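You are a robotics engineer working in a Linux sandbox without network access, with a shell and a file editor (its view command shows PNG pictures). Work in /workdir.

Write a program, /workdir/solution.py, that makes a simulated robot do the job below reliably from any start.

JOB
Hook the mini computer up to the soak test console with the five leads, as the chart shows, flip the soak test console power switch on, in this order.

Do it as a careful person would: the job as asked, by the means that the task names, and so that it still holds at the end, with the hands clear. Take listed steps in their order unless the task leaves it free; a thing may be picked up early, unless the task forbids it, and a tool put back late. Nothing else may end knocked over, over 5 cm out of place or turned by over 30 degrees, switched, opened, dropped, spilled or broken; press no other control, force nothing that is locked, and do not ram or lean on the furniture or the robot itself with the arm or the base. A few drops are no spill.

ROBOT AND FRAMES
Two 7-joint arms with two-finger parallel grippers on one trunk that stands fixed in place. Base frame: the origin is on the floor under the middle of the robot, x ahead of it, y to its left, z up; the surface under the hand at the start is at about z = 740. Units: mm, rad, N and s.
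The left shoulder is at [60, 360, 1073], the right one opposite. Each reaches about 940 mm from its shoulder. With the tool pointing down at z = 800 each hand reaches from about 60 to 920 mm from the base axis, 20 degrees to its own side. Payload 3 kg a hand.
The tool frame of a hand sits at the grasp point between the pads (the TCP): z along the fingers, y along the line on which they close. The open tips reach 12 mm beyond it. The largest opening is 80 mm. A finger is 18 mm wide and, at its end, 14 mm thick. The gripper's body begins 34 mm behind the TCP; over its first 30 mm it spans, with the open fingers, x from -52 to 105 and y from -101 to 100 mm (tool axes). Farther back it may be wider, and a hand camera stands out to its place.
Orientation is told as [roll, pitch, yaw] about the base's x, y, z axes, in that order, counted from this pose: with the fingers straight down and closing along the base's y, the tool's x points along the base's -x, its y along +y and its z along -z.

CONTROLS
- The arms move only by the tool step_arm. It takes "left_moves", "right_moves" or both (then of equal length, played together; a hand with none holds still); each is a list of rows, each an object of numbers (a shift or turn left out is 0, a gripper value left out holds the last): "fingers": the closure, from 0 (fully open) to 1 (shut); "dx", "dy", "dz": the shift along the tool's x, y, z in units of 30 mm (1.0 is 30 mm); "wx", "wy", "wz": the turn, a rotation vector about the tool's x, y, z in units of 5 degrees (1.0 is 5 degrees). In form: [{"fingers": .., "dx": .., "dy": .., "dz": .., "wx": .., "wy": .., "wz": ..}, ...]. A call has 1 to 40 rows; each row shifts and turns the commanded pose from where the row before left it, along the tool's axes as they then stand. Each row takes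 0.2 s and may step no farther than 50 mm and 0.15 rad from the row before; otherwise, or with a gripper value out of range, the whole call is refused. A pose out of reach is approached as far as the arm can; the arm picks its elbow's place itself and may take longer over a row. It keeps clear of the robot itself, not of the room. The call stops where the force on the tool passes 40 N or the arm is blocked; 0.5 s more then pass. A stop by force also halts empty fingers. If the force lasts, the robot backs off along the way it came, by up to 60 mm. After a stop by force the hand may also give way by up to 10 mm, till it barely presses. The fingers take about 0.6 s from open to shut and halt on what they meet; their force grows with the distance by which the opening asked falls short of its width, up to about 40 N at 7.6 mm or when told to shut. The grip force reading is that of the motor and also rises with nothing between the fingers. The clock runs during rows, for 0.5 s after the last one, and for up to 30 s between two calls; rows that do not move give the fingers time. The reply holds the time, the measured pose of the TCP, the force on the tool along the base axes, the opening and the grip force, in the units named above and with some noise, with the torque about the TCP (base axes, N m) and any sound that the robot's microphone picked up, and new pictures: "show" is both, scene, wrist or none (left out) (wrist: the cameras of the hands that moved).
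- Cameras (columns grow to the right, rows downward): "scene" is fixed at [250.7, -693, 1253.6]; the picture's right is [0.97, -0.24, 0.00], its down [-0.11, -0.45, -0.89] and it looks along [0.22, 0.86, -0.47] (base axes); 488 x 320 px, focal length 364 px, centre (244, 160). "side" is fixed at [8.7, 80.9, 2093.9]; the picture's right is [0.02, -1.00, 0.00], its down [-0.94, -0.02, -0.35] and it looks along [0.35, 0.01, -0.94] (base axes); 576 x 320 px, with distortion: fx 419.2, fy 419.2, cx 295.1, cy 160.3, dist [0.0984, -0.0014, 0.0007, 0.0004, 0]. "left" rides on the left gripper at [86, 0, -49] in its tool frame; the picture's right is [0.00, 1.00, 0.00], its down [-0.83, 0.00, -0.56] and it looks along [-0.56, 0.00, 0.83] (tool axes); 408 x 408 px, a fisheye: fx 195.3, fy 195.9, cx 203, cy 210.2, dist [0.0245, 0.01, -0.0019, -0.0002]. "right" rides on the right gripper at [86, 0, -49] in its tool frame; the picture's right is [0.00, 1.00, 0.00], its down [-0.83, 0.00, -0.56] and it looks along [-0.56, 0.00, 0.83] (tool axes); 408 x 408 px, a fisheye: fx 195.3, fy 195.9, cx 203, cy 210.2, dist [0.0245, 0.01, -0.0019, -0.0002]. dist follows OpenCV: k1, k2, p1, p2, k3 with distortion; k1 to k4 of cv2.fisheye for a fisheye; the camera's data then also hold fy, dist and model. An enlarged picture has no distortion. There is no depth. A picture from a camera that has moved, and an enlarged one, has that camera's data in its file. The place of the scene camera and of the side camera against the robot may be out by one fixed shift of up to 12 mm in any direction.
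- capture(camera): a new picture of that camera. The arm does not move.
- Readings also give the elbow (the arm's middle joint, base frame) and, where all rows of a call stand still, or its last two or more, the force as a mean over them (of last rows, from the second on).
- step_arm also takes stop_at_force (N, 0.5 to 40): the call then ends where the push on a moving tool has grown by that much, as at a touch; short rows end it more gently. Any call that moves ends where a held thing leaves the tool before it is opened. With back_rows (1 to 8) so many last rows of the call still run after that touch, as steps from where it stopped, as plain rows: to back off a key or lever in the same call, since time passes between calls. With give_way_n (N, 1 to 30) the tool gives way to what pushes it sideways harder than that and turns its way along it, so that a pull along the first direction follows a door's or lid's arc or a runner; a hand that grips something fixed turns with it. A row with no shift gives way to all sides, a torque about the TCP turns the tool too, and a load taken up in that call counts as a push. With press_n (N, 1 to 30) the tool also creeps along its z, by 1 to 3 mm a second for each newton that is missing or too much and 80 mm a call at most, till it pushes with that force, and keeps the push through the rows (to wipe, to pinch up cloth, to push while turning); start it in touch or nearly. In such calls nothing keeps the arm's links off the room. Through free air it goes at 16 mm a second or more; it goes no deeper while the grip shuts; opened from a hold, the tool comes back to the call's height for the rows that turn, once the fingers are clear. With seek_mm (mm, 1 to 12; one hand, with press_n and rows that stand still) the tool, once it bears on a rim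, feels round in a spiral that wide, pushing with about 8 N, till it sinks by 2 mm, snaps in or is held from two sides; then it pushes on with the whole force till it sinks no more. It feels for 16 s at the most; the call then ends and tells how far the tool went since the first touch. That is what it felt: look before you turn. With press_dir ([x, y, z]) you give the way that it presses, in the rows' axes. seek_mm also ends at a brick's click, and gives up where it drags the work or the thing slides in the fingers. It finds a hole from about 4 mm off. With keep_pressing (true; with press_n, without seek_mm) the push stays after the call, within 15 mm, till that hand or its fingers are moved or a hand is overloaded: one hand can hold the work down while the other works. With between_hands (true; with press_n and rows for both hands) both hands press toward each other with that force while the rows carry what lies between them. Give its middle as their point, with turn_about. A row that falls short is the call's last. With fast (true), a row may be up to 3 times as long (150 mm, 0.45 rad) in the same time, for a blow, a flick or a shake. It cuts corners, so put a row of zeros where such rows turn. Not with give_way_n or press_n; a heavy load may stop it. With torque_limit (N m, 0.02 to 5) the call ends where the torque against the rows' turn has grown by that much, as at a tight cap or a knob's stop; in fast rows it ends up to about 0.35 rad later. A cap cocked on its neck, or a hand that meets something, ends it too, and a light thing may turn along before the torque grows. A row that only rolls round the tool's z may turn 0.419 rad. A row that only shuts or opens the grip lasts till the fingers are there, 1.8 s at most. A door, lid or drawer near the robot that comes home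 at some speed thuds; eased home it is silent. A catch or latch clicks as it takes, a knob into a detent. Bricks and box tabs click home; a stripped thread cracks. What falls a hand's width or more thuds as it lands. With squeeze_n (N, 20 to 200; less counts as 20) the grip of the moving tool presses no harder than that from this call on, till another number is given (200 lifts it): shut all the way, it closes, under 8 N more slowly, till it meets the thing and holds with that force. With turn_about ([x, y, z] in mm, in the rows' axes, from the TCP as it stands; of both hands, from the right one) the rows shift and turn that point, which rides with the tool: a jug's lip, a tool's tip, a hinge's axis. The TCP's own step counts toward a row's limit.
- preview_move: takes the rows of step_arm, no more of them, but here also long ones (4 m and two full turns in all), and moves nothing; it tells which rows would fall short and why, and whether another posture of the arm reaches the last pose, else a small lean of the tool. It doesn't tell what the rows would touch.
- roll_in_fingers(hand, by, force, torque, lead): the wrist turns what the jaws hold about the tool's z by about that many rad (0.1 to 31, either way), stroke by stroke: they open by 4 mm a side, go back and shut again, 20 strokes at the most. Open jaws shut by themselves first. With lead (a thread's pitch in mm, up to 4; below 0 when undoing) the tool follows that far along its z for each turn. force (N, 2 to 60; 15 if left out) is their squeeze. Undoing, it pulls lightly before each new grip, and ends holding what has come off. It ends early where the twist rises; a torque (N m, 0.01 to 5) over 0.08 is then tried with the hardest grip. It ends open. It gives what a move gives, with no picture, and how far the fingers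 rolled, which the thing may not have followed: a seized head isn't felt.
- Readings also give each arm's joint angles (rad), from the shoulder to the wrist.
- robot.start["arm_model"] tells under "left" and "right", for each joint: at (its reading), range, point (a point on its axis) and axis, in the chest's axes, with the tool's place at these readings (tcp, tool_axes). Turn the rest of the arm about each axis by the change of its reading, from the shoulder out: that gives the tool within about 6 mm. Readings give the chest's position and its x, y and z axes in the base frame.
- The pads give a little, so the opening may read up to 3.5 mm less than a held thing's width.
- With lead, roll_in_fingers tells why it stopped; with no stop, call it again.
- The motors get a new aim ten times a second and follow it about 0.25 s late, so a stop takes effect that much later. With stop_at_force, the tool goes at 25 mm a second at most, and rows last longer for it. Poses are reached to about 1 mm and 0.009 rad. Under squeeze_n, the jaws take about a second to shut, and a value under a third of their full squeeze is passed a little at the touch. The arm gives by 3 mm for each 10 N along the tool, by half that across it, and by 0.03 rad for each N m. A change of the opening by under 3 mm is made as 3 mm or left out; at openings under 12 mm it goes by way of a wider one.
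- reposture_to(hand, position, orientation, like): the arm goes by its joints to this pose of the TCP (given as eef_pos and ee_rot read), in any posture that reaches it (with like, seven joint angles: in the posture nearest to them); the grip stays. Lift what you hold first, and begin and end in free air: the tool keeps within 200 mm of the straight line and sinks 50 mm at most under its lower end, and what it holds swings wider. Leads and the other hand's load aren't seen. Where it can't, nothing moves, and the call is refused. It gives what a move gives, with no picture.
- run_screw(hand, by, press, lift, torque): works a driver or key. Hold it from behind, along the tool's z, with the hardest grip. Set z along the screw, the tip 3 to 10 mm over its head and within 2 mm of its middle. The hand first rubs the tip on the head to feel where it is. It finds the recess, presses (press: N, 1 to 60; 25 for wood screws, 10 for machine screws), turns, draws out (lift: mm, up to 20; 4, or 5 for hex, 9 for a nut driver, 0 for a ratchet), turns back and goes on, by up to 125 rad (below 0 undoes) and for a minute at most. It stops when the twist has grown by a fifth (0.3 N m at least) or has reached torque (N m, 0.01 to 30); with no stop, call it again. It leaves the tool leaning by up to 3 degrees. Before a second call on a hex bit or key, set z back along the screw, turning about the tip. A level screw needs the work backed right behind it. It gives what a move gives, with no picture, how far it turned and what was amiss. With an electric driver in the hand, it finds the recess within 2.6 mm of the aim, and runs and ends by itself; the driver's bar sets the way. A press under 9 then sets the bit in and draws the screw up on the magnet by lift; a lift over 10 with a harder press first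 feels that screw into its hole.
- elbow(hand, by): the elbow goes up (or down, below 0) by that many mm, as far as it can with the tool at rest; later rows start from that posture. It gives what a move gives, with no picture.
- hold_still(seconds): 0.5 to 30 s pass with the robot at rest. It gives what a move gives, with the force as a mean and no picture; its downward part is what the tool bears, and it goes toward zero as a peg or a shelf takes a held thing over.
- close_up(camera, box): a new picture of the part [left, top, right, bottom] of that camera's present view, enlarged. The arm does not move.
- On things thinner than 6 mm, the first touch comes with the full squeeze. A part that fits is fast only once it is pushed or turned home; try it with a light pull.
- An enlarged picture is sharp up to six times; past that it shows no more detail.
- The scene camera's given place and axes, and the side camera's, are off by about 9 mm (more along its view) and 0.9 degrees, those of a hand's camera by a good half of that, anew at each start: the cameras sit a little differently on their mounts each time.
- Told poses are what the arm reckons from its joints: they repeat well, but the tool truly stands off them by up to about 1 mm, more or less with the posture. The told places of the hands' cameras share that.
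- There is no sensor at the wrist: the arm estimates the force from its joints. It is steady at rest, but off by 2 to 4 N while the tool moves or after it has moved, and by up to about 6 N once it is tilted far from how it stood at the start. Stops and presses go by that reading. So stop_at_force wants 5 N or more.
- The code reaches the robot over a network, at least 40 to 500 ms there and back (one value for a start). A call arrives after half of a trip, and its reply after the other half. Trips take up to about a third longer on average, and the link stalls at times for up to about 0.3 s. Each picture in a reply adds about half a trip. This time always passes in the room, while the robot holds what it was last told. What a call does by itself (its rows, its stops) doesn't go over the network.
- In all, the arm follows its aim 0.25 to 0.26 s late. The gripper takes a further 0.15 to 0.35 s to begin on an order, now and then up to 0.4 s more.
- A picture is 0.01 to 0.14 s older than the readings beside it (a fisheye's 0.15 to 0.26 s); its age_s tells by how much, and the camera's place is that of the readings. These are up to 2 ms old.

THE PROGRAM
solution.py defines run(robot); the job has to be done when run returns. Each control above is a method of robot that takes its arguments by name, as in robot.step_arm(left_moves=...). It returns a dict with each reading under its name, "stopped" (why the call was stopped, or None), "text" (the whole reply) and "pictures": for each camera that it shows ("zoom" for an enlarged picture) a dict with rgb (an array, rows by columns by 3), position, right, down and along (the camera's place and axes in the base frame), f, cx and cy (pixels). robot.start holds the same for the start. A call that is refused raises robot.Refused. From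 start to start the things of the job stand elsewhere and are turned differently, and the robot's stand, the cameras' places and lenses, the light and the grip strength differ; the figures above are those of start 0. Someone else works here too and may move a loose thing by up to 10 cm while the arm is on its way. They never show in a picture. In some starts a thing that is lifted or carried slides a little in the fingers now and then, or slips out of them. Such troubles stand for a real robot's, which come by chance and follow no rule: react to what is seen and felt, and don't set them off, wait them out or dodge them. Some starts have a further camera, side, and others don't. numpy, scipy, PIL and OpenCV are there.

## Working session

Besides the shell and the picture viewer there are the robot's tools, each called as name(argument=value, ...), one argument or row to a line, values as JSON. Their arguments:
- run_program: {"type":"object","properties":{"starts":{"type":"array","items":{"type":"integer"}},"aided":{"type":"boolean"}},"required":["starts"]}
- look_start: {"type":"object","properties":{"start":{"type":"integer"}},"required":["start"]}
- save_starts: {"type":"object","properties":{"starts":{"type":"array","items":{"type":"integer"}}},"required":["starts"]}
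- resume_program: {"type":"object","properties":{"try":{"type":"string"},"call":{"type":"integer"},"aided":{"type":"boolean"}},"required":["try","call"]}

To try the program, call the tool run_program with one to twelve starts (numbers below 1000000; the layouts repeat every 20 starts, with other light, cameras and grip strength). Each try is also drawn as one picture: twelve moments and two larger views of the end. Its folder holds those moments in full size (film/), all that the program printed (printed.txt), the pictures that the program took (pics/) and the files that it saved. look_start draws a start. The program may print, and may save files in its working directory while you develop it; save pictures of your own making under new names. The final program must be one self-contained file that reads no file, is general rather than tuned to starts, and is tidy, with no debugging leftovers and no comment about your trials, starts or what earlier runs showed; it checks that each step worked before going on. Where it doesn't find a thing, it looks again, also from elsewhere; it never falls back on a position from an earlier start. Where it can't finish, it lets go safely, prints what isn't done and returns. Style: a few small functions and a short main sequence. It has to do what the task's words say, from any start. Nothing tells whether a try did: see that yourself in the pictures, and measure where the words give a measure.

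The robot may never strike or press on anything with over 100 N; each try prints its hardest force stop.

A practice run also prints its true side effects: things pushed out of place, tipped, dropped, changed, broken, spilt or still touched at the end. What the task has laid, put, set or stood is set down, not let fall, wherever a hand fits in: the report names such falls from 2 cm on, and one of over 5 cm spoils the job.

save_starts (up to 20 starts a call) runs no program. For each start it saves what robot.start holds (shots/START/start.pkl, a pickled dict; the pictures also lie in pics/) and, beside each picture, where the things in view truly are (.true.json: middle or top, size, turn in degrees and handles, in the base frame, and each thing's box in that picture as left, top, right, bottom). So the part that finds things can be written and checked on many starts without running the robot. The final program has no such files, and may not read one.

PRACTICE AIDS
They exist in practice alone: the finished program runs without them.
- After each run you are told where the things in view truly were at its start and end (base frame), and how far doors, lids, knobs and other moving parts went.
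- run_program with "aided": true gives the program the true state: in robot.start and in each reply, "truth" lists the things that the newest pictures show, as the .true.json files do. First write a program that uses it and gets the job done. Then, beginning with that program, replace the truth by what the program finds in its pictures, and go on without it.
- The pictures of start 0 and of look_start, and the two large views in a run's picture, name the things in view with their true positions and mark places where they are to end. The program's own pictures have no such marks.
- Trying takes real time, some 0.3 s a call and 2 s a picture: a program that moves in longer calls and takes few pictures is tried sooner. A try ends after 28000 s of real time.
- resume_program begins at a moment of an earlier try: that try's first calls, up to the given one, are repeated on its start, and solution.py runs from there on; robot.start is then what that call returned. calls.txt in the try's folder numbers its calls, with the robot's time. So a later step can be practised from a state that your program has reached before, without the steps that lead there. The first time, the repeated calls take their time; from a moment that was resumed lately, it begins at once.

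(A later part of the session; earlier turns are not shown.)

```bash
cd /workdir && cat src/6_plan.py
```

```text
# ---------------------------------------------------------------- planning

def covered(bench, colour, poses, back, reach=18):
    """For each pose of a plug, how much other leads cover the ground where the fingers come down to take it."""
    edge = PLUGS[colour].width / 2 + np.arange(2, reach, 2)
    return bench.sight.clutter(colour, poses, lattice(np.arange(-9, 10, 3) - back, np.r_[-edge, edge]))


def grips(bench, colour):
    """The light grips that a plug can be taken with where it lies, the best first."""
    pose, body = bench.loose[colour][None], PLUGS[colour].body
    failed = [grip.back for other, grip in bench.balked if other == colour and grip != FIRM]
    backs = {back: abs(back - 17) / 30 + 2 * covered(bench, colour, pose, back, 7)[0]
             for back in range(-3, body + 5, 5) if all(abs(back - other) > 7 for other in failed)}
    options = (Grip(back, LIGHT.height, tilt, skew)
               for back, tilt, skew in product(backs, (0, 0.17, -0.3, 0.33, -0.55), (0, 0.3, -0.3, 0.55, -0.55))
               if max(tilt * (back + 5 - body), tilt * (back - 5)) < 1.7)  # the fingers' low edge is beside the body
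    return sorted((grip for grip in options if bench.fits(colour, pose, grip)[0]),
                  key=lambda grip: backs[grip.back] + abs(grip.tilt) + 1.5 * abs(grip.skew))


def cramped(bench, colour):
    """Whether a plug lies too close to a case to be taken squarely."""
    return all(bench.room([holding(colour, bench.loose[colour], grip)], gape(colour, grip)) < 3 for grip in (LIGHT, FIRM))


def stroke(bench, case, colour):
    """How far out a plug has to come for the hand to fit between it and the cases."""
    plug, out = bench.loose[colour], place(bench.cases[case] * [0, 0, 0, 1], [-1, 0, 0])
    for length in range(30, 150, 5):
        if bench.room([holding(colour, plug + np.r_[out, 0] * (length - 5), LIGHT)], 30) > 3:
            break
    return length


def lane(bench, case, colour):
    """The ground that raking a plug out sweeps."""
    points = local(bench.cases[case], place(bench.loose[colour], [[PLUGS[colour].tip, 0, 0], [-60, 0, 0]]))
    return (bench.cases[case], points.min(0) - [stroke(bench, case, colour) + 40, 8, 50],
            points.max(0) + [0, 8, 50])


def corridor(bench, case, colour):
    """The ground that a lead's cable comes to lie on when it is plugged in."""
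    socket = bench.socket(colour, case)
    out = min(local(socket, bench.loose.get(colour, socket)[:3])[0], -120)
    return socket, np.array([out - 15, -30 - 10 * SIDE[case], -99]), np.array([0, 30 - 10 * SIDE[case], 0])


def inside(colour, poses, zones, margin=0):
    """For each pose of a plug, whether it comes within a margin of one of the zones."""
    return np.zeros(len(poses), bool) | (clearance(place(poses, brick(*extent(colour))), zones) < margin)


def spots(bench, case, colour):
    """Poses to draw a plug to, the best first: out of the way, on bare table, and with no slack in its cable."""
    pose, plug, now = bench.cases[case], PLUGS[colour], bench.loose[colour]
    cable = bench.sight.cable(colour, now)
    anchor = cable[-1] - [0, SIDE[case] * 8 * (25 - len(cable)), 0]
    points = place(pose, lattice(np.arange(-min(bench.edge[case], 210), -50, 5), np.arange(*GROUND[case], 8), [0]))
    points[:, 2] = now[2]
    poses = np.c_[points, np.arctan2(*(points - anchor)[:, 1::-1].T)]
    earlier = bench.waiting(case)[:bench.waiting(case).index(colour)]
    stuck = [other for other in bench.loose if other != colour and cramped(bench, other)]
    zones = [corridor(bench, case, other) for other in earlier] + [lane(bench, case, other) for other in stuck]
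    swept = np.concatenate([np.linspace(anchor, now[:3] + share * (points - now[:3]), 14, axis=1)[:, 3:-3]
                            for share in (0.3, 0.6, 1)], axis=1)
    slack = np.linalg.norm(now[:3] - anchor) - np.linalg.norm(points - anchor, axis=1)
    cost = (np.linalg.norm(points - now[:3], axis=1) + 3 * np.maximum(slack, 0) + 3 * np.maximum(300 - points[:, 0], 0)
            + 2000 * (covered(bench, colour, poses, FIRM.back) + bench.sight.clutter(colour, poses, brick(*extent(colour))[:, :2]))
            + 1300 * inside(colour, poses, zones) + 300 * inside(colour, poses, zones, 8) + 200 * (clearance(swept, bench.neighbours(colour)) < 5)
            + 400 * inside(colour, poses, bench.neighbours(colour), 22))
    if case == 'console':
        needed = np.linalg.norm(place(poses, [-45, 0, 0]) - place(bench.socket(colour, 'computer'), [-42, 0, 0]), axis=1)
        cost += 100 * np.maximum(needed - 380, 0)
    order = np.argsort(cost)[:700]
    for shift in (0, 6):
        order = order[bench.fits(colour, poses[order] + [shift, 0, 0, 0], LIGHT if earlier else FIRM)]
    log('  spot costs', cost[order][:60:12])  # dev
    return poses[order]


def carry(bench, case, start, goal):
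    """Stances that lead a held plug from one stance to another, far enough out to turn the hand."""
    pose = bench.cases[case]
    outward = -np.r_[np.cos(pose[3]), np.sin(pose[3]), 0, 0, 0]
    for out in range(100, 200, 15):
        way = [start, *[stance + outward * max(out + local(pose, stance[:3])[0], 0) for stance in (start, goal)], goal]
        if bench.room(way, 20) > min(bench.room([start], 20), bench.room([goal], 20), 9) - 1:
            break
    return [b for a, b in zip(way, way[1:]) if np.linalg.norm(b - a) > 0.01]


def approach(bench, case, start, goal):
    """Stances that lead a held plug to its socket: close along the panel, so that its cable bows out least."""
    pose = bench.cases[case]
    start, above = (np.r_[stance[:2], goal[2] + 25, stance[3:]] for stance in (start, goal))  # the hand is over the cases
    return [start, shifted(above, left=0.7 * local(goal, start[:3])[1]), above, goal]


def lookout(bench, stance):
    """The stance above a low one from which a hand, wide open, looks at what it is to take."""
    for up in (62, 80, 105):
        if bench.room([shifted(stance, up=up)], 80) > 8:
            break
    return shifted(stance, up=up)


def rakes(bench, case, colour):
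    """Ways to rake a plug out, the best first: where the fingers come down, how far they go, and whether to the table."""
    pose, plug, found = bench.cases[case], PLUGS[colour], []
    body = local(pose, place(bench.loose[colour], brick(*extent(colour))))
    cable = local(pose, bench.sight.cable(colour, bench.loose[colour]))
    lead = np.vstack([body, cable + [2, 0, 0]])
    middle = local(pose, place(bench.loose[colour], [-plug.body / 2 - 3, 0, 0]))
    for behind, spot in [(0, middle)] + [(6 + 8 * count, spot) for count, spot in enumerate(cable) if count > 1]:
        across = lead[abs(lead[:, 1] - spot[1]) < 16]
        edge = across[abs(across[:, 0] - spot[0]) < 35, 0].max() + 5
        point = place(pose, [edge, spot[1], -41 if behind else -37.5])
        covered = bench.sight.clutter(colour, np.r_[point[:2], TABLE + plug.height / 2, pose[3]][None],
                                      lattice([0, 3, 6], np.arange(-14, 15, 4)))[0]
        length = min(stroke(bench, case, colour) + 5 + 0.5 * max(behind - 25, 0), max(edge + 135, 35))
        for awkward, turn, tilt in (0, 0, 0.1), (3, 0, 0.25), (8, 0, 0.42), (25, np.pi, -0.5), (35, np.pi, -0.75):
            stance = poking(point, pose[3] + turn, tilt)
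            room = bench.room([shifted(stance, -back * np.cos(turn)) for back in (3, 40)], NARROW)
            if room > 1 and clearance(hand_points(stance, NARROW), bench.neighbours(colour)) > 1:
                cost = behind + awkward + 200 * covered * bool(behind) + 6 * max(6 - room, 0)
                found.append((cost, stance, length * np.cos(turn), bool(behind)))
    return [option[1:] for option in sorted(found, key=lambda option: option[0])]


def shoves(bench, colour):
    """Ways to push a plug back by its tip, past the plugs beside it: where the fingers start and end."""
    pose, plug = bench.loose[colour], PLUGS[colour]
    for left, turn, tilt in product((0, 6, -6), (np.pi / 2, -np.pi / 2), (0, 0.3)):
        heading = (pose[3] + turn + np.pi) % (2 * np.pi) - np.pi
        start, end = (poking(place(pose, [plug.tip + ahead, left, 4.5 - plug.height / 2]), heading, tilt)
                      for ahead in (22, -32))
        swept = np.vstack([hand_points(stance, NARROW) for stance in np.linspace(start, end, 8)])
        if clearance(swept, bench.solids()) > 3 and clearance(swept, bench.neighbours(colour)) > 0:
            yield start, end


def choices(bench, case, tried):
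    """Steps that bring the work on, each with its lead, the most urgent first."""
    pose, first = bench.cases[case], bench.waiting(case)[0]
    outermost = sorted(bench.loose, key=lambda colour: local(pose, bench.loose[colour][:3])[0])
    free = [colour for colour in outermost if bench.grips[colour]]

    def clearing(zone, owner):
        return [(move, colour) for colour in free if colour != owner and tried[move, colour] < 4
                and inside(colour, bench.loose[colour][None], [zone])]

    if bench.ajar:
        yield push_on, bench.ajar
    for colour in outermost:
        if cramped(bench, colour) and (colour == first or tried[rake, colour] < 4):
            if colour in free and tried[move, colour] < 2 + tried[rake, colour]:
                yield move, colour
            yield from clearing(lane(bench, case, colour), colour)
            yield rake, colour
    if first in free:
        yield from clearing(corridor(bench, case, first), first)
        log('  covered', first, covered(bench, first, bench.loose[first][None], FIRM.back))  # dev
        if covered(bench, first, bench.loose[first][None], FIRM.back) > 0.03 and tried[stage, first] <= tried[plug_in, first]:
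            yield stage, first
        if tried[plug_in, first] <= 2 * tried[move, first] + 1 and (first, FIRM) not in bench.balked:
            yield plug_in, first
        yield from ((step, first) for step in (move, plug_in))
    if first in bench.loose:
        around = bench.loose[first], *extent(first) + [[-25], [25]]
        crowd = [colour for colour in outermost if inside(colour, bench.loose[colour][None], [around])]
        remedies = [(move, colour) for colour in crowd if colour in free and colour != first]
        remedies += [(shove, colour) for colour in sorted(crowd, key=lambda colour: colour != first)] + [(rake, first)]
        yield from sorted(remedies, key=lambda remedy: tried[remedy] // (1 + (remedy[0] is move)))
```

```bash
cd /workdir && cat src/7_steps.py src/9_main.py
```

```text
# ---------------------------------------------------------------- steps

def square(bench, case):
    """Ease both ends of a case back against the rail behind it, so that it will not give way to the plugs."""
    pose, (low, high) = bench.cases[case], CASES[case]
    outer, inner = (poking(place(pose, [-26, left, 2]), pose[3], 0.45) for left in (high[1] - 35, low[1] + 35)[::SIDE[case]])
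    arm = bench.enlist(shifted(outer, up=70), outer, shifted(outer, 50), inner, shifted(inner, 50))
    arm.grip(24)
    for stance in outer, inner, outer:
        arm.travel(stance)
        arm.slide(shifted(stance, 50), step=1.3, stop_at_force=26)
        log('  SQUARE', case, local(stance, arm.stance[:3]), arm.read('contact_force'))  # dev
        arm.slide(stance)
    let_go(arm)
    find_panel(bench, case)


def look_closely(bench, colour):
    """Pose of a loose plug, from a close view by the hand above it."""
    rough = bench.loose[colour]
    bench.arm.open_wide()
    view = bench.arm.look(place(rough, lattice([-60, 25], [-40, 40], [0])))
    pose, score = Sight(view, bench.boxes()).plugs(colour, (rough, (-35, -18), (5, 18)), rough[3])[0]
    log('  hover', colour, local(rough, pose[:3]), pose[3] - rough[3], score, 'truly', truly(view, colour, pose))  # dev
    pose[3] = rough[3] + (pose[3] - rough[3] + np.pi) % (2 * np.pi) - np.pi
    if score < 0.5 or abs(pose[3] - rough[3]) > 0.6:
        raise Trouble(f'the {colour} plug is not where it was seen')
    return pose


def lower(arm, stance, most):
    """Come down gently to a stance; something may stop the hand so far above it at most."""
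    if arm.stance[2] - stance[2] < 20 or not arm.slide(shifted(stance, up=15), step=5, stop_at_force=10):
        arm.slide(stance, step=2.5, stop_at_force=6)
    if arm.stance[2] - stance[2] > most:
        raise Trouble('the hand came down on something')


def take(bench, colour, grip, later):
    """Take a loose plug, with an arm that can go on through later stances; tell the grip that it got."""
    width, stance = PLUGS[colour].width, holding(colour, bench.loose[colour], grip)
    arm = bench.enlist(lookout(bench, stance), stance, *later)
    pose = look_closely(bench, colour)
    arm.grip(gape(colour, grip))
    stance = holding(colour, pose, grip)
    bench.balked.append((colour, grip))
    lower(arm, stance, 5.5 - grip.height)
    held = arm.grip(0)
    log('  held', colour, grip, arm.stance[2] - stance[2], held - width)  # dev
    if not (width - 4 if grip is FIRM else 4) < held < width + 1.5:
        raise Trouble(f'the fingers did not shut on the {colour} plug alone')
    bench.balked.clear()
    return grip._replace(height=grip.height + arm.stance[2] - stance[2], skew=0)


def still_held(arm, colour):
    if arm.read('grip_width') < arm.held - 3:
        raise Trouble(f'the {colour} plug slipped out of the fingers')


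def let_go(arm):
    """Set down what the hand may hold, and rise."""
    if arm.stance[2] < TABLE + 85:
        if arm.held is not None and arm.read('grip_width') > 2:
            arm.slide(np.r_[arm.stance[:2], min(TABLE + 12, arm.stance[2]), arm.stance[3:]], step=2.5, stop_at_force=6)
        if arm.held is not None:
            arm.grip(arm.read('grip_width') + 9)
        arm.slide(np.r_[arm.stance[:2], TABLE + 90, arm.stance[3:]])


def move(bench, case, colour, attempt, most_covered=1):
    """Draw a plug to a better place."""
    options, places = bench.grips[colour][:40], spots(bench, case, colour)[:60]
    places = places[covered(bench, colour, places, FIRM.back) <= most_covered] if len(places) else places
    for spot, grip in product(places[::12], options[attempt % 2:] + options[:attempt % 2]):
        start, end = holding(colour, bench.loose[colour], grip), holding(colour, spot, grip._replace(skew=0))
        if not bench.fits(colour, spot[None], grip._replace(skew=0))[0]:
            continue
        way = carry(bench, case, shifted(start, up=22), shifted(end, up=22))
        with suppress(NoWay):
            grip = take(bench, colour, grip, [*way, end])
            log('  to', local(bench.cases[case], spot[:3]), spot[3], grip)  # dev
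            arm = bench.arm
            arm.travel(shifted(arm.stance, up=22), *way)
            still_held(arm, colour)
            arm.slide(shifted(holding(colour, spot, grip), up=1), step=2.5, stop_at_force=6)
            arm.grip(PLUGS[colour].width + 7)
            return let_go(arm)
    raise NoWay(f'there is no place for the {colour} plug')


def stage(bench, case, colour, attempt):
    """Draw a plug to where the table is bare round it."""
    move(bench, case, colour, attempt, 0.015)


def rake(bench, case, colour, attempt):
    """Draw a plug away from the cases with the fingertips."""
    options = rakes(bench, case, colour)
    for stance, length, to_table in options[2 * attempt % max(len(options), 1):][:30]:
        out, high = -np.sign(length), TABLE + 125 - stance[2]
        above = np.r_[shifted(stance, 68 + 55 * out, 0, high)[:4], -0.3]
        with suppress(NoWay):
            arm = bench.enlist(above, shifted(stance, up=high), stance, shifted(stance, -length))
            log('  rake', local(bench.cases[case], stance[:3]), stance[3:], length, to_table, bench.room([stance], NARROW))  # dev
            stance[:2] += (look_closely(bench, colour) - bench.loose[colour])[:2]
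            arm.grip(NARROW)
            arm.travel(shifted(stance, 9 * out, 0, high), shifted(stance, 9 * out, 0, 17))
            if arm.slide(shifted(stance, up=15), step=1.2, stop_at_force=5):
                arm.slide(shifted(arm.stance, out))
            lower(arm, np.r_[arm.stance[:2], stance[2] - 3 * to_table, stance[3:]], 3.5)
            arm.slide(shifted(arm.stance, up=0.6))
            arm.slide(shifted(arm.stance, -length), step=5, stop_at_force=15)
            arm.slide(shifted(arm.stance, -5 * out, 0, 14))
            return let_go(arm)
    raise NoWay(f'the fingers cannot get behind the {colour} plug')


def shove(bench, case, colour, attempt):
    """Push a plug back along its cable with the fingertips."""
    for start, end in shoves(bench, colour):
        with suppress(NoWay):
            arm = bench.enlist(lookout(bench, start), start, end)
            log('  shove', start, end)  # dev
            arm.grip(NARROW)
            lower(arm, start, 4)
            arm.slide(end + [0, 0, arm.stance[2] - start[2] + 0.5, 0, 0], step=4, stop_at_force=12)
            return let_go(arm)
    raise NoWay(f'the fingers cannot get before the {colour} plug')


def push(arm, length, force):
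    """Push straight ahead, slowly, till the push is so hard; tell whether a plug has snapped in."""
    arm.slide(shifted(arm.stance, length), step=0.9, stop_at_force=force)
    log('  pushed', force, local(arm.aim[:4], arm.read('eef_pos')), arm.read('contact_force'), arm.sounds)  # dev
    return arm.heard('snap')


def seat(bench, case, colour):
    """Push the held plug home and let it go, feeling for the hole if it does not go in; tell whether it did."""
    arm = bench.arm
    arm.sounds.clear()
    if not (push(arm, 35, 22) or push(arm, 15, 34)):
        still_held(arm, colour)
        arm.slide(shifted(arm.stance, -2))
        arm.seek()
        if not (arm.heard('snap') or push(arm, 20, 34)):
            return False
    bench.seated.add((colour, case))
    arm.slide(shifted(arm.stance, 0.15 * min(arm.read('contact_force')[0], 0)))
    arm.grip(arm.read('grip_width') + 5)
    arm.slide(shifted(arm.stance, up=30), step=5)
    arm.travel(shifted(arm.stance, -15, 0, 35))
    return True


def sight_socket(bench, case, colour):
    """How far to the left of its supposed place a socket is seen from the hand that holds its plug before it."""
    arm = bench.arm
    still_held(arm, colour)
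    view = arm.look(arm.stance[:3] + lattice([-65, 15], [-22, 22], [0, 12]) @ tool_axes(arm.stance).T)
    seen, score = fit_panel(view, bench.cases[case], 10, [SOCKETS[case][CHART[colour][case]]])
    log('  socket', local(bench.cases[case], seen[:3]), score, 'in hand', truly(view, colour, shifted(arm.stance[:4], *-holding(colour, np.zeros(4), FIRM)[:3])))  # dev
    if score < 0.3:
        raise Trouble(f'the socket for the {colour} plug is not seen')
    return local(bench.cases[case], seen[:3])[1]


def plug_in(bench, case, colour, attempt):
    """Take a plug and push it into its socket; bring it back if it does not go in."""
    tip, socket = PLUGS[colour].tip, bench.socket(colour, case)
    if not bench.fits(colour, bench.loose[colour][None], FIRM)[0]:
        raise NoWay(f'there is no room for a firm grip on the {colour} plug')
    home = holding(colour, socket, FIRM)
    way = approach(bench, case, holding(colour, bench.loose[colour], FIRM), shifted(home, -tip - 32))
    home = holding(colour, socket, take(bench, colour, FIRM, [*way, home, shifted(home, up=40)]))
    arm = bench.arm
    arm.aim = home  # dev
    arm.travel(*way)
    arm.slide(shifted(home, -tip - 4, sight_socket(bench, case, colour)), step=5, stop_at_force=10)
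    if not seat(bench, case, colour):
        arm.slide(way[-1], step=3)
        sight_socket(bench, case, colour)
        arm.travel(*way[-2::-1])
        raise Trouble(f'the {colour} plug did not go into the {case}')


def push_on(bench, case, colour, attempt):
    """Take a plug that sticks in its socket and push it home."""
    stance = holding(colour, shifted(bench.socket(colour, case), -4), FIRM)
    arm = bench.enlist(shifted(stance, -15, 0, 65), stance, shifted(stance, 25))
    arm.aim = stance  # dev
    arm.grip(PLUGS[colour].width + 4)
    arm.travel(shifted(stance, up=25))
    lower(arm, stance, 4)
    arm.grip(0)
    if not seat(bench, case, colour):
        arm.slide(shifted(stance, -40), step=3)
        raise Trouble(f'the {colour} plug did not go home in the {case}')


def advance(bench, case, tried):
    """Look, and do the most urgent step that there is a way for; tell whether there was anything to do."""
    survey(bench, case)
    if not bench.waiting(case):
        return False
    bench.grips = {colour: grips(bench, colour) for colour in bench.loose}
    for step, colour in choices(bench, case, tried):
        log('STEP', step.__name__, colour, case, tried[step, colour], bench.arm.reply['time'])  # dev
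        tried[step, colour] += 1
        with suppress(NoWay):
            step(bench, case, colour, tried[step, colour] - 1)
            bench.balked.clear()
            return True
    raise Trouble(f'no way is found to plug the {bench.waiting(case)[0]} lead into the {case}')


def persist(bench, action, *arguments):
    """Do something till it works, letting go and changing arms after each setback."""
    while True:
        try:
            result = action(bench, *arguments)
            bench.shunned = None
            return result
        except Trouble:
            log('TROUBLE', sys.exc_info()[1])  # dev
            bench.setbacks += 1
            if bench.setbacks > PATIENCE:
                raise
            let_go(bench.arm)
            bench.shunned = bench.arm


def hook_up(bench, case):
    """Plug all five leads into a case; tell whether there was anything to do."""
    tried = Counter()
    for _ in range(60):
        if not persist(bench, advance, case, tried):
            return bool(tried)
    raise Trouble(f'the leads would not all go into the {case}')


def rocker(bench):
    """Points that cover the red rocker as it is seen from a set place, in the console's frame."""
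    pose = bench.cases['console']
    top = place(pose, SWITCH)
    arm = bench.enlist(poking(top + [0, 0, 60], pose[3], 0.25))
    arm.open_wide()
    view = arm.look(top + lattice([-35, 35], [-35, 35], [0]))
    rgb, points = plan_of(view, top[2], top[:2] - 35, top[:2] + 35, 3)
    red = local(pose, points[np.nan_to_num(redness(rgb)) > 0.5])
    log('SWITCH', len(red), len(red) and np.percentile(red, 99, axis=0), arm.sounds, [(t['now'], local(pose, t['pivot'])) for t in view.truth or [] if 'switch' in t['name']])  # dev
    if len(red) < 2000:
        raise Trouble('the rocker is not seen')
    return red


def press(bench, point, force):
    """Press down on a point of the console's top with the fingertips; tell whether something clicked."""
    stance = poking(place(bench.cases['console'], point), bench.cases['console'][3], -0.25)
    arm = bench.enlist(shifted(stance, up=60), shifted(stance, up=-14))
    arm.grip(NARROW)
    arm.travel(shifted(stance, up=10))
    arm.sounds.clear()
    arm.slide(shifted(stance, up=-14), step=0.7, stop_at_force=force)
    arm.slide(shifted(stance, up=50))
    return arm.heard('click')


def switch_on(bench):
    """Press the rocker's raised far edge down, and see that its top has tipped away from the camera."""
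    off = persist(bench, rocker)
    for force, beyond in (12, 8), (24, 4), (34, 11):
        edge = [np.percentile(off[:, 0], 99) + beyond, np.median(off[:, 1]), SWITCH[2]]
        clicked = persist(bench, press, edge, force)
        if len(persist(bench, rocker)) < (0.96 if clicked else 0.9) * len(off):
            return
    raise Trouble('the rocker did not go over')


def run(robot):
    bench = Bench(robot)
    try:
        for arm, case in zip(bench.arms, ORDER):
            calibrate(bench, arm, case)
        for action, case in product((find_panel, square), reversed(ORDER)):
            persist(bench, action, case)
        hook_up(bench, 'computer')
        while hook_up(bench, 'console') and hook_up(bench, 'computer'):
            pass
        switch_on(bench)
    except Trouble as trouble:
        missing = [f'the {colour} lead is not in the {case}' for case in ORDER for colour in bench.waiting(case)]
        print(f'Stopped, as {trouble}. Not done:', ', '.join(missing + ['the console is not switched on']))
    except Exception:  # dev
        import traceback  # dev
        log('TROUBLE CRASH', traceback.format_exc())  # dev
        print('CRASH')  # dev
    for leave in let_go, lambda arm: arm.park(bench.obstacles()):
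        with suppress(Trouble):
            leave(bench.arm)
    log('END', bench.arm.reply['time'])  # dev
```

```bash
cd /workdir && cat src/3_see.py src/4_leads.py
```

```text
# ---------------------------------------------------------------- seeing

class View:
    """A picture, and where points fall in it."""

    def __init__(self, picture, eye):
        self.picture = picture
        told = np.array([picture['right'], picture['down'], picture['along']]).T
        self.position = picture['position'] + told @ eye[:3]
        self.axes = told @ Rotation.from_rotvec(eye[3:]).as_matrix()
        self.rgb = np.asarray(picture['rgb'], np.float32)
        self.shade = np.log(cv2.GaussianBlur(self.rgb.mean(2), (0, 0), 0.8) + 8)

    def pixels(self, points):
        lens = self.picture
        x, y, z = np.moveaxis((points - self.position) @ self.axes, -1, 0)
        scale = 1 / np.maximum(z, 1)
        if lens.get('model') == 'fisheye':
            radius = np.hypot(x, y) + 1e-9
            angle = np.arctan2(radius, z)
            scale = angle * np.polyval([*lens['dist'][::-1], 1], angle ** 2) / radius
        return np.stack([lens['f'] * x * scale + lens['cx'], lens.get('fy', lens['f']) * y * scale + lens['cy']], -1)

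    def sample(self, image, points):
        """Values of an image of this view at a table of points; NaN outside it."""
        pixels = self.pixels(points).astype(np.float32)
        return cv2.remap(image, pixels, None, cv2.INTER_LINEAR, borderValue=(np.nan,) * 3)

    def contrast(self, points, image=None, most=0.5):
        """How much darker the first half of the points is than the second, pair by pair, for each row."""
        inner, outer = np.split(self.sample(self.shade if image is None else image, points), 2, axis=1)
        return np.nan_to_num(np.tanh((outer - inner) / most)).mean(1)

    def unhidden(self, points):
        """Whether points lie within the lens's circle and clear of the camera's own fingers."""
        rays = (points - self.position) @ self.axes
        return ~behind_hand(*np.moveaxis(rays, -1, 0)) & (rays[..., 2] > 0.47 * np.linalg.norm(rays, axis=-1))


def behind_hand(right, down, along):
    """Whether a hand, wide open, hides what lies this way from its camera."""
    return (down > 0.75 * along) | (down > 0.27 * along) & (abs(right) > 0.3 * along)


def search(score, start, spans, counts, rounds=4):
    """The best of a grid round the start, made finer round by round; and its score."""
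    best, spans, counts = np.array(start, float), np.array(spans, float), np.array(counts)
    for _ in range(rounds):
        grid = best + lattice(*[np.linspace(-s, s, n) for s, n in zip(spans, counts)])
        scores = score(grid)
        best = grid[np.argmax(scores)]
        spans, counts = 2.4 * spans / np.maximum(counts - 1, 1), np.minimum(counts, 7)
    return best, scores.max()


def plan_of(view, height, low, high, scale=1.0):
    """The level plane at a height as seen in a view, rows along x: its colours (NaN where unseen) and points."""
    xs, ys = (np.arange(a, b, 1 / scale) for a, b in zip(low, high))
    points = lattice(xs, ys, [height]).reshape(len(xs), len(ys), 3)
    rgb = view.sample(view.rgb, points)
    rgb[~view.unhidden(points)] = np.nan
    return rgb, points


def find_patch(evidence, points, length, width, rim, headings):
    """Pose and score of the rectangle that best holds the evidence inside and lacks it in a rim round it."""
    pitch = points[1, 0, 0] - points[0, 0, 0]
    reach = np.ceil((np.hypot(length, width) / 2 + 1.5 * rim) / pitch)
    x, y = np.mgrid[-reach:reach + 1, -reach:reach + 1] * pitch
    found = []
    for heading in headings:
        cos, sin = np.cos(heading), np.sin(heading)
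        beyond = np.maximum(abs(cos * x + sin * y) - length / 2, abs(cos * y - sin * x) - width / 2)
        inside, around = beyond < 0, (beyond >= 0) & (beyond < rim)
        scores = cv2.filter2D(np.nan_to_num(evidence).astype(np.float32), -1,
                              inside / inside.sum() - around / around.sum(), borderType=cv2.BORDER_CONSTANT)
        best = np.unravel_index(np.argmax(scores), scores.shape)
        found.append((np.r_[points[best], heading], scores[best]))
    return max(found, key=lambda item: item[1])


def outline(length, width, offsets, disc=False):
    """Points just inside a rectangle's or disc's edge, followed by their partners just outside."""
    if disc:
        angles = np.arange(16) * np.pi / 8
        normals = np.c_[np.cos(angles), np.sin(angles)]
        edge = normals * length / 2
    else:
        share = 0.8 * np.linspace(-1, 1, 6)
        edge = np.vstack([lattice([-1, 1], share), lattice([-1, 1], share)[:, ::-1]])
        normals = edge * (abs(edge) == 1)
        edge = edge * [length / 2, width / 2]
    return np.vstack([edge + side * offset * normals for side in (-1, 1) for offset in offsets])


def pairs(*parts):
    """Several such sets of partners as one."""
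    return np.vstack([np.split(part, 2)[side] for side in (0, 1) for part in parts])


def spot_computer(view):
    """Rough pose of the computer's first socket, from its black top with the yellow sticker."""
    low, high = np.array(CASES['computer'], float)
    rgb, points = plan_of(view, SOCKET_HEIGHT + high[2], (350, -100), (950, 700), 0.5)
    blue = rgb[..., 2] / np.nanpercentile(rgb[..., 2], 70)
    dark = np.clip(2 - 4 * blue, 0, 1) + (rgb[..., 2] < 0.75 * rgb[..., 1])
    top, _ = find_patch(np.minimum(dark, 1), points, *(high - low)[:2], 12, np.radians(np.arange(-30, 31, 3)))
    edge = np.insert(outline(*(high - low)[:2], (3, 6, 10)), 2, 0, axis=1)
    top, score = search(lambda tops: view.contrast(place(tops, edge)), top, (24, 24, 0, 0.1), (13, 13, 1, 9), 3)
    return shifted(top, *-(low + high)[:2] / 2, -high[2]), score


def redness(rgb):
    return np.clip(3 * (rgb[..., 0] - rgb[..., 1:].max(-1)) / (rgb[..., 0] + 30), 0, 1)


def spot_console(view):
    """Rough pose of the console's first socket, from the red rocker in its dark frame."""
    rgb, points = plan_of(view, SOCKET_HEIGHT + SWITCH[2], (400, -400), (800, 150))
    rocker, score = find_patch(redness(rgb), points, 24, 15, 5, [0])
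    return shifted(rocker, *-SWITCH), score


def pad_edges(opening, offsets):
    """Partner points inside and outside the dark finger pads' edges, in the tool frame."""
    near, far = opening / 2, opening / 2 + 9.45
    edges = [(lattice([9], [far], np.linspace(-4, 9, 8)), [0, 1, 0]),
             (lattice([8], np.linspace(near + 1, far - 2, 6), [10]), [0, 0, 1.3]),
             (lattice([-9], np.linspace(near + 1, far - 3, 4), [-6]), [-2, 0, 0])]
    return np.vstack([(edge + side * offset * np.array(normal)) * [1, finger, 1] for side in (-1, 1)
                      for offset in offsets for edge, normal in edges for finger in (-1, 1)])


def fit_eye(view, stance, opening):
    """How far the camera sits off its told place, from where it sees the pads; and the score."""
    def score(shifts, offsets):
        pads = stance[:3] + pad_edges(opening, offsets) @ tool_axes(stance).T
        return view.contrast(pads - (shifts @ view.axes.T)[:, None], most=1.0)

    rough, _ = search(lambda shifts: score(shifts, (0.7, 1.5)), (0, 0, 0), (14, 16, 16), (21, 25, 17), 2)
    return search(lambda shifts: score(shifts, (0.2, 0.4)), rough, (1.5, 1.5, 3), (11, 11, 13))


def socket_edges(sockets, offsets):
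    """Partner points inside and outside sockets, from the panel's first socket."""
    return pairs(*[np.insert(outline(s.width, s.height, offsets, s.round) - [s.along, 0], 0, 0, axis=1)
                   for s in sockets])


def fit_panel(view, pose, reach, free, filled=()):
    """Pose and score of a panel within reach (mm) of a pose, by its free sockets and the plugs in the filled ones.

    A filled one is given as the socket, its plug, and how much of that plug's colour the pixels show.
    """
    middle = np.array([0, np.mean([socket.along for socket in free + [item[0] for item in filled]]), 0])

    def score(poses, offsets):
        total = len(free) * view.contrast(place(poses, socket_edges(free, offsets) + middle))
        for socket, plug, shows in filled:
            edge = outline(plug.body + 7, plug.width, (2,)) - [plug.body / 2, socket.along]
            total += view.contrast(place(poses, np.insert(edge, 2, 0, axis=1) + middle), -shows, 1.0)
        return total / (len(free) + len(filled))

    count = int(reach) // 2 * 2 + 1
    rough, _ = search(lambda poses: score(poses, (1.8,)), shifted(pose, *-middle),
                      (reach / 2, reach, 0, reach / 400), (count // 2 + 1, count, 1, 9), 2)
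    best, quality = search(lambda poses: score(poses, (0.4, 0.9)), rough, (3.5, 1, 3, 0.012), (15, 5, 13, 5))
    log('  fit z', best[2])  # dev
    best[2] = SOCKET_HEIGHT
    return shifted(best, *middle), quality


def relative_to_table(rgb, hidden):
    """The colours of a picture as shares of those of the bare table nearby."""
    shares = rgb / np.percentile(rgb[hidden == hidden.min()], 78, axis=0)
    bare = np.float32(~hidden & (shares.max(2) > 0.4) & (np.ptp(shares, axis=2) < 0.22))[::4, ::4, None].repeat(3, 2)
    nearby = (cv2.blur(bare * rgb[::4, ::4], (31, 31)) + 0.1) / (cv2.blur(bare, (31, 31)) + 0.001)
    table = cv2.medianBlur(np.where(bare, rgb[::4, ::4], nearby).astype(np.uint8), 31)
    return cv2.GaussianBlur(rgb, (0, 0), 0.6) / (cv2.resize(table, hidden.shape) + 1.0)


class Sight:
    """The leads in a view: how much of each one's colour the pixels show."""

    def __init__(self, view, solids):
        self.view = view
        size = len(view.rgb)
        rows, columns = np.mgrid[:size, :size]
        hidden = np.uint8(behind_hand(columns - view.picture['cx'], rows - view.picture['cy'], view.picture['f']))
        for pose, low, high in solids:
            points = place(pose, brick(low - [2, 3, 0], high + 3))
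            points = points[(points - view.position) @ view.axes[:, 2] > 30]
            if len(points):
                cv2.fillConvexPoly(hidden, cv2.convexHull(view.pixels(points).astype(np.int32)), 1)
        ratio = relative_to_table(view.rgb, hidden > 0)
        tint = ratio - ratio.mean(2, keepdims=True)
        hues = np.array([hue - np.mean(hue) for hue in HUES.values()])
        strength = np.linalg.norm(hues, axis=1)
        along = tint @ hues.T / strength
        scale = view.picture['f'] / (view.position[2] - TABLE)
        deep = cv2.erode(hidden, np.ones((int(20 * scale),) * 2))
        shares = along / strength * (along >= along.max(2, keepdims=True)) * (1 - deep[..., None])
        shares = np.clip(shares / np.clip(0.7 * np.percentile(shares, 99.93, axis=(0, 1)), 0.38, 0.7) - 0.1, 0, 1)
        pale = np.clip(2 - 5 * np.linalg.norm(tint, axis=2) / (ratio.mean(2) + 0.15), 0, 1)
        dark = np.clip(2 - 2.8 * ratio.max(2), 0, 1) * pale * (1 - hidden)
        shows = dict(zip(HUES, np.moveaxis(shares, 2, 0)), hidden=hidden,
                     black=cv2.morphologyEx(dark, cv2.MORPH_TOPHAT, np.ones((int(36 * scale),) * 2)))
        self.shows = {name: image.astype(np.float32) for name, image in shows.items()}

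    def at(self, colour, points):
        """How much of a colour is seen at a table of points."""
        return np.nan_to_num(self.view.sample(self.shows[colour], points), nan=colour == 'hidden')

    def rays(self, colour, poses, start, turns):
        """For each pose and turn, how much of a colour lies on a short ray from a point ahead of the pose."""
        rays = np.c_[np.cos(turns), np.sin(turns), 0 * turns][:, None] * np.arange(4, 21, 4)[:, None] + [start, 0, -2]
        return self.at(colour, place(poses, rays.reshape(-1, 3))).reshape(-1, len(turns), 5).mean(2)

    def match(self, colour, middles):
        """How well a plug's body, with its middle at each pose, fills its outline and has a cable behind it."""
        plug, fan = PLUGS[colour], np.linspace(-0.45, 0.45, 7)
        edge = outline(plug.body, plug.width, (0.6, 1.6, 3))
        rise = plug.height * (0.25 if plug.round else 0.45)
        seen = np.min([self.at(colour, place(middles, np.insert(edge, 2, z, axis=1))) for z in (-rise, rise)], axis=0)
        rear, front, right, left = np.subtract(*np.split(seen, 2, axis=1)).reshape(-1, 3, 4, 6).mean((1, 3)).T
        behind = self.rays(colour, middles, -plug.body / 2 - 3, np.pi + fan).max(1)
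        ahead = self.rays(colour, middles, plug.body / 2 + 3, fan).max(1)
        return 0.5 * np.minimum(left, right) + 0.1 * (left + right + rear + behind - ahead) + 0.2 * front

    def plugs(self, colour, area, heading):
        """Poses and scores of the best likenesses of a plug in an area (pose, low, high), given its likely heading."""
        def rate(middles):
            return self.match(colour, middles) - 0.12 * np.maximum(0.5 - np.cos(middles[:, 3] - heading), 0)

        plug, (pose, low, high) = PLUGS[colour], area
        spots = place(pose, lattice(np.arange(low[0], high[0], 3), np.arange(low[1], high[1], 3), [0]))
        spots[:, 2] = TABLE + plug.height / 2
        fill = self.at(colour, spots[:, None] + lattice([-4, 0, 4], [-4, 0, 4], [0])).mean(1)
        middles = lattice(np.argsort(-fill)[:250], np.arange(24) * np.pi / 12)
        middles = np.c_[spots[middles[:, 0].astype(int)], middles[:, 1]]
        scores, found = rate(middles), []
        while len(found) < 3 and len(scores):
            middle, score = search(rate, middles[np.argmax(scores)], (3, 3, 0, 0.25), (7, 7, 1, 7), 3)
            middle[3] = (middle[3] + np.pi) % (2 * np.pi) - np.pi
            found.append((shifted(middle, plug.body / 2), score))
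            elsewhere = np.linalg.norm((middles - middle)[:, :2], axis=1) > 25
            middles, scores = middles[elsewhere], scores[elsewhere]
        return sorted(found, key=lambda item: -item[1])

    def cable(self, colour, plug):
        """Points along the cable behind a plug, as far as it can be followed."""
        poses, fan = [shifted(plug, -PLUGS[colour].body - 6)], np.linspace(-0.6, 0.6, 13)
        seen = 1
        while len(poses) < min(seen + 4, 25):
            scores = self.rays(colour, poses[-1][None], 0, np.pi + fan)[0] - 0.1 * abs(fan)
            poses.append(shifted(poses[-1] + [0, 0, 0, fan[np.argmax(scores)]], -8))
            seen = len(poses) if scores.max() > 0.12 else seen
        return np.array(poses)[:seen, :3]

    def clutter(self, colour, poses, ground):
        """For each pose of a plug, the share of some ground (x and y from it) that other leads cover or that is unseen."""
        points = place(poses, np.insert(ground, 2, 2 - PLUGS[colour].height / 2, axis=1))
        return np.max([self.at(other, points) for other in self.shows if other != colour], axis=0).mean(1)
```

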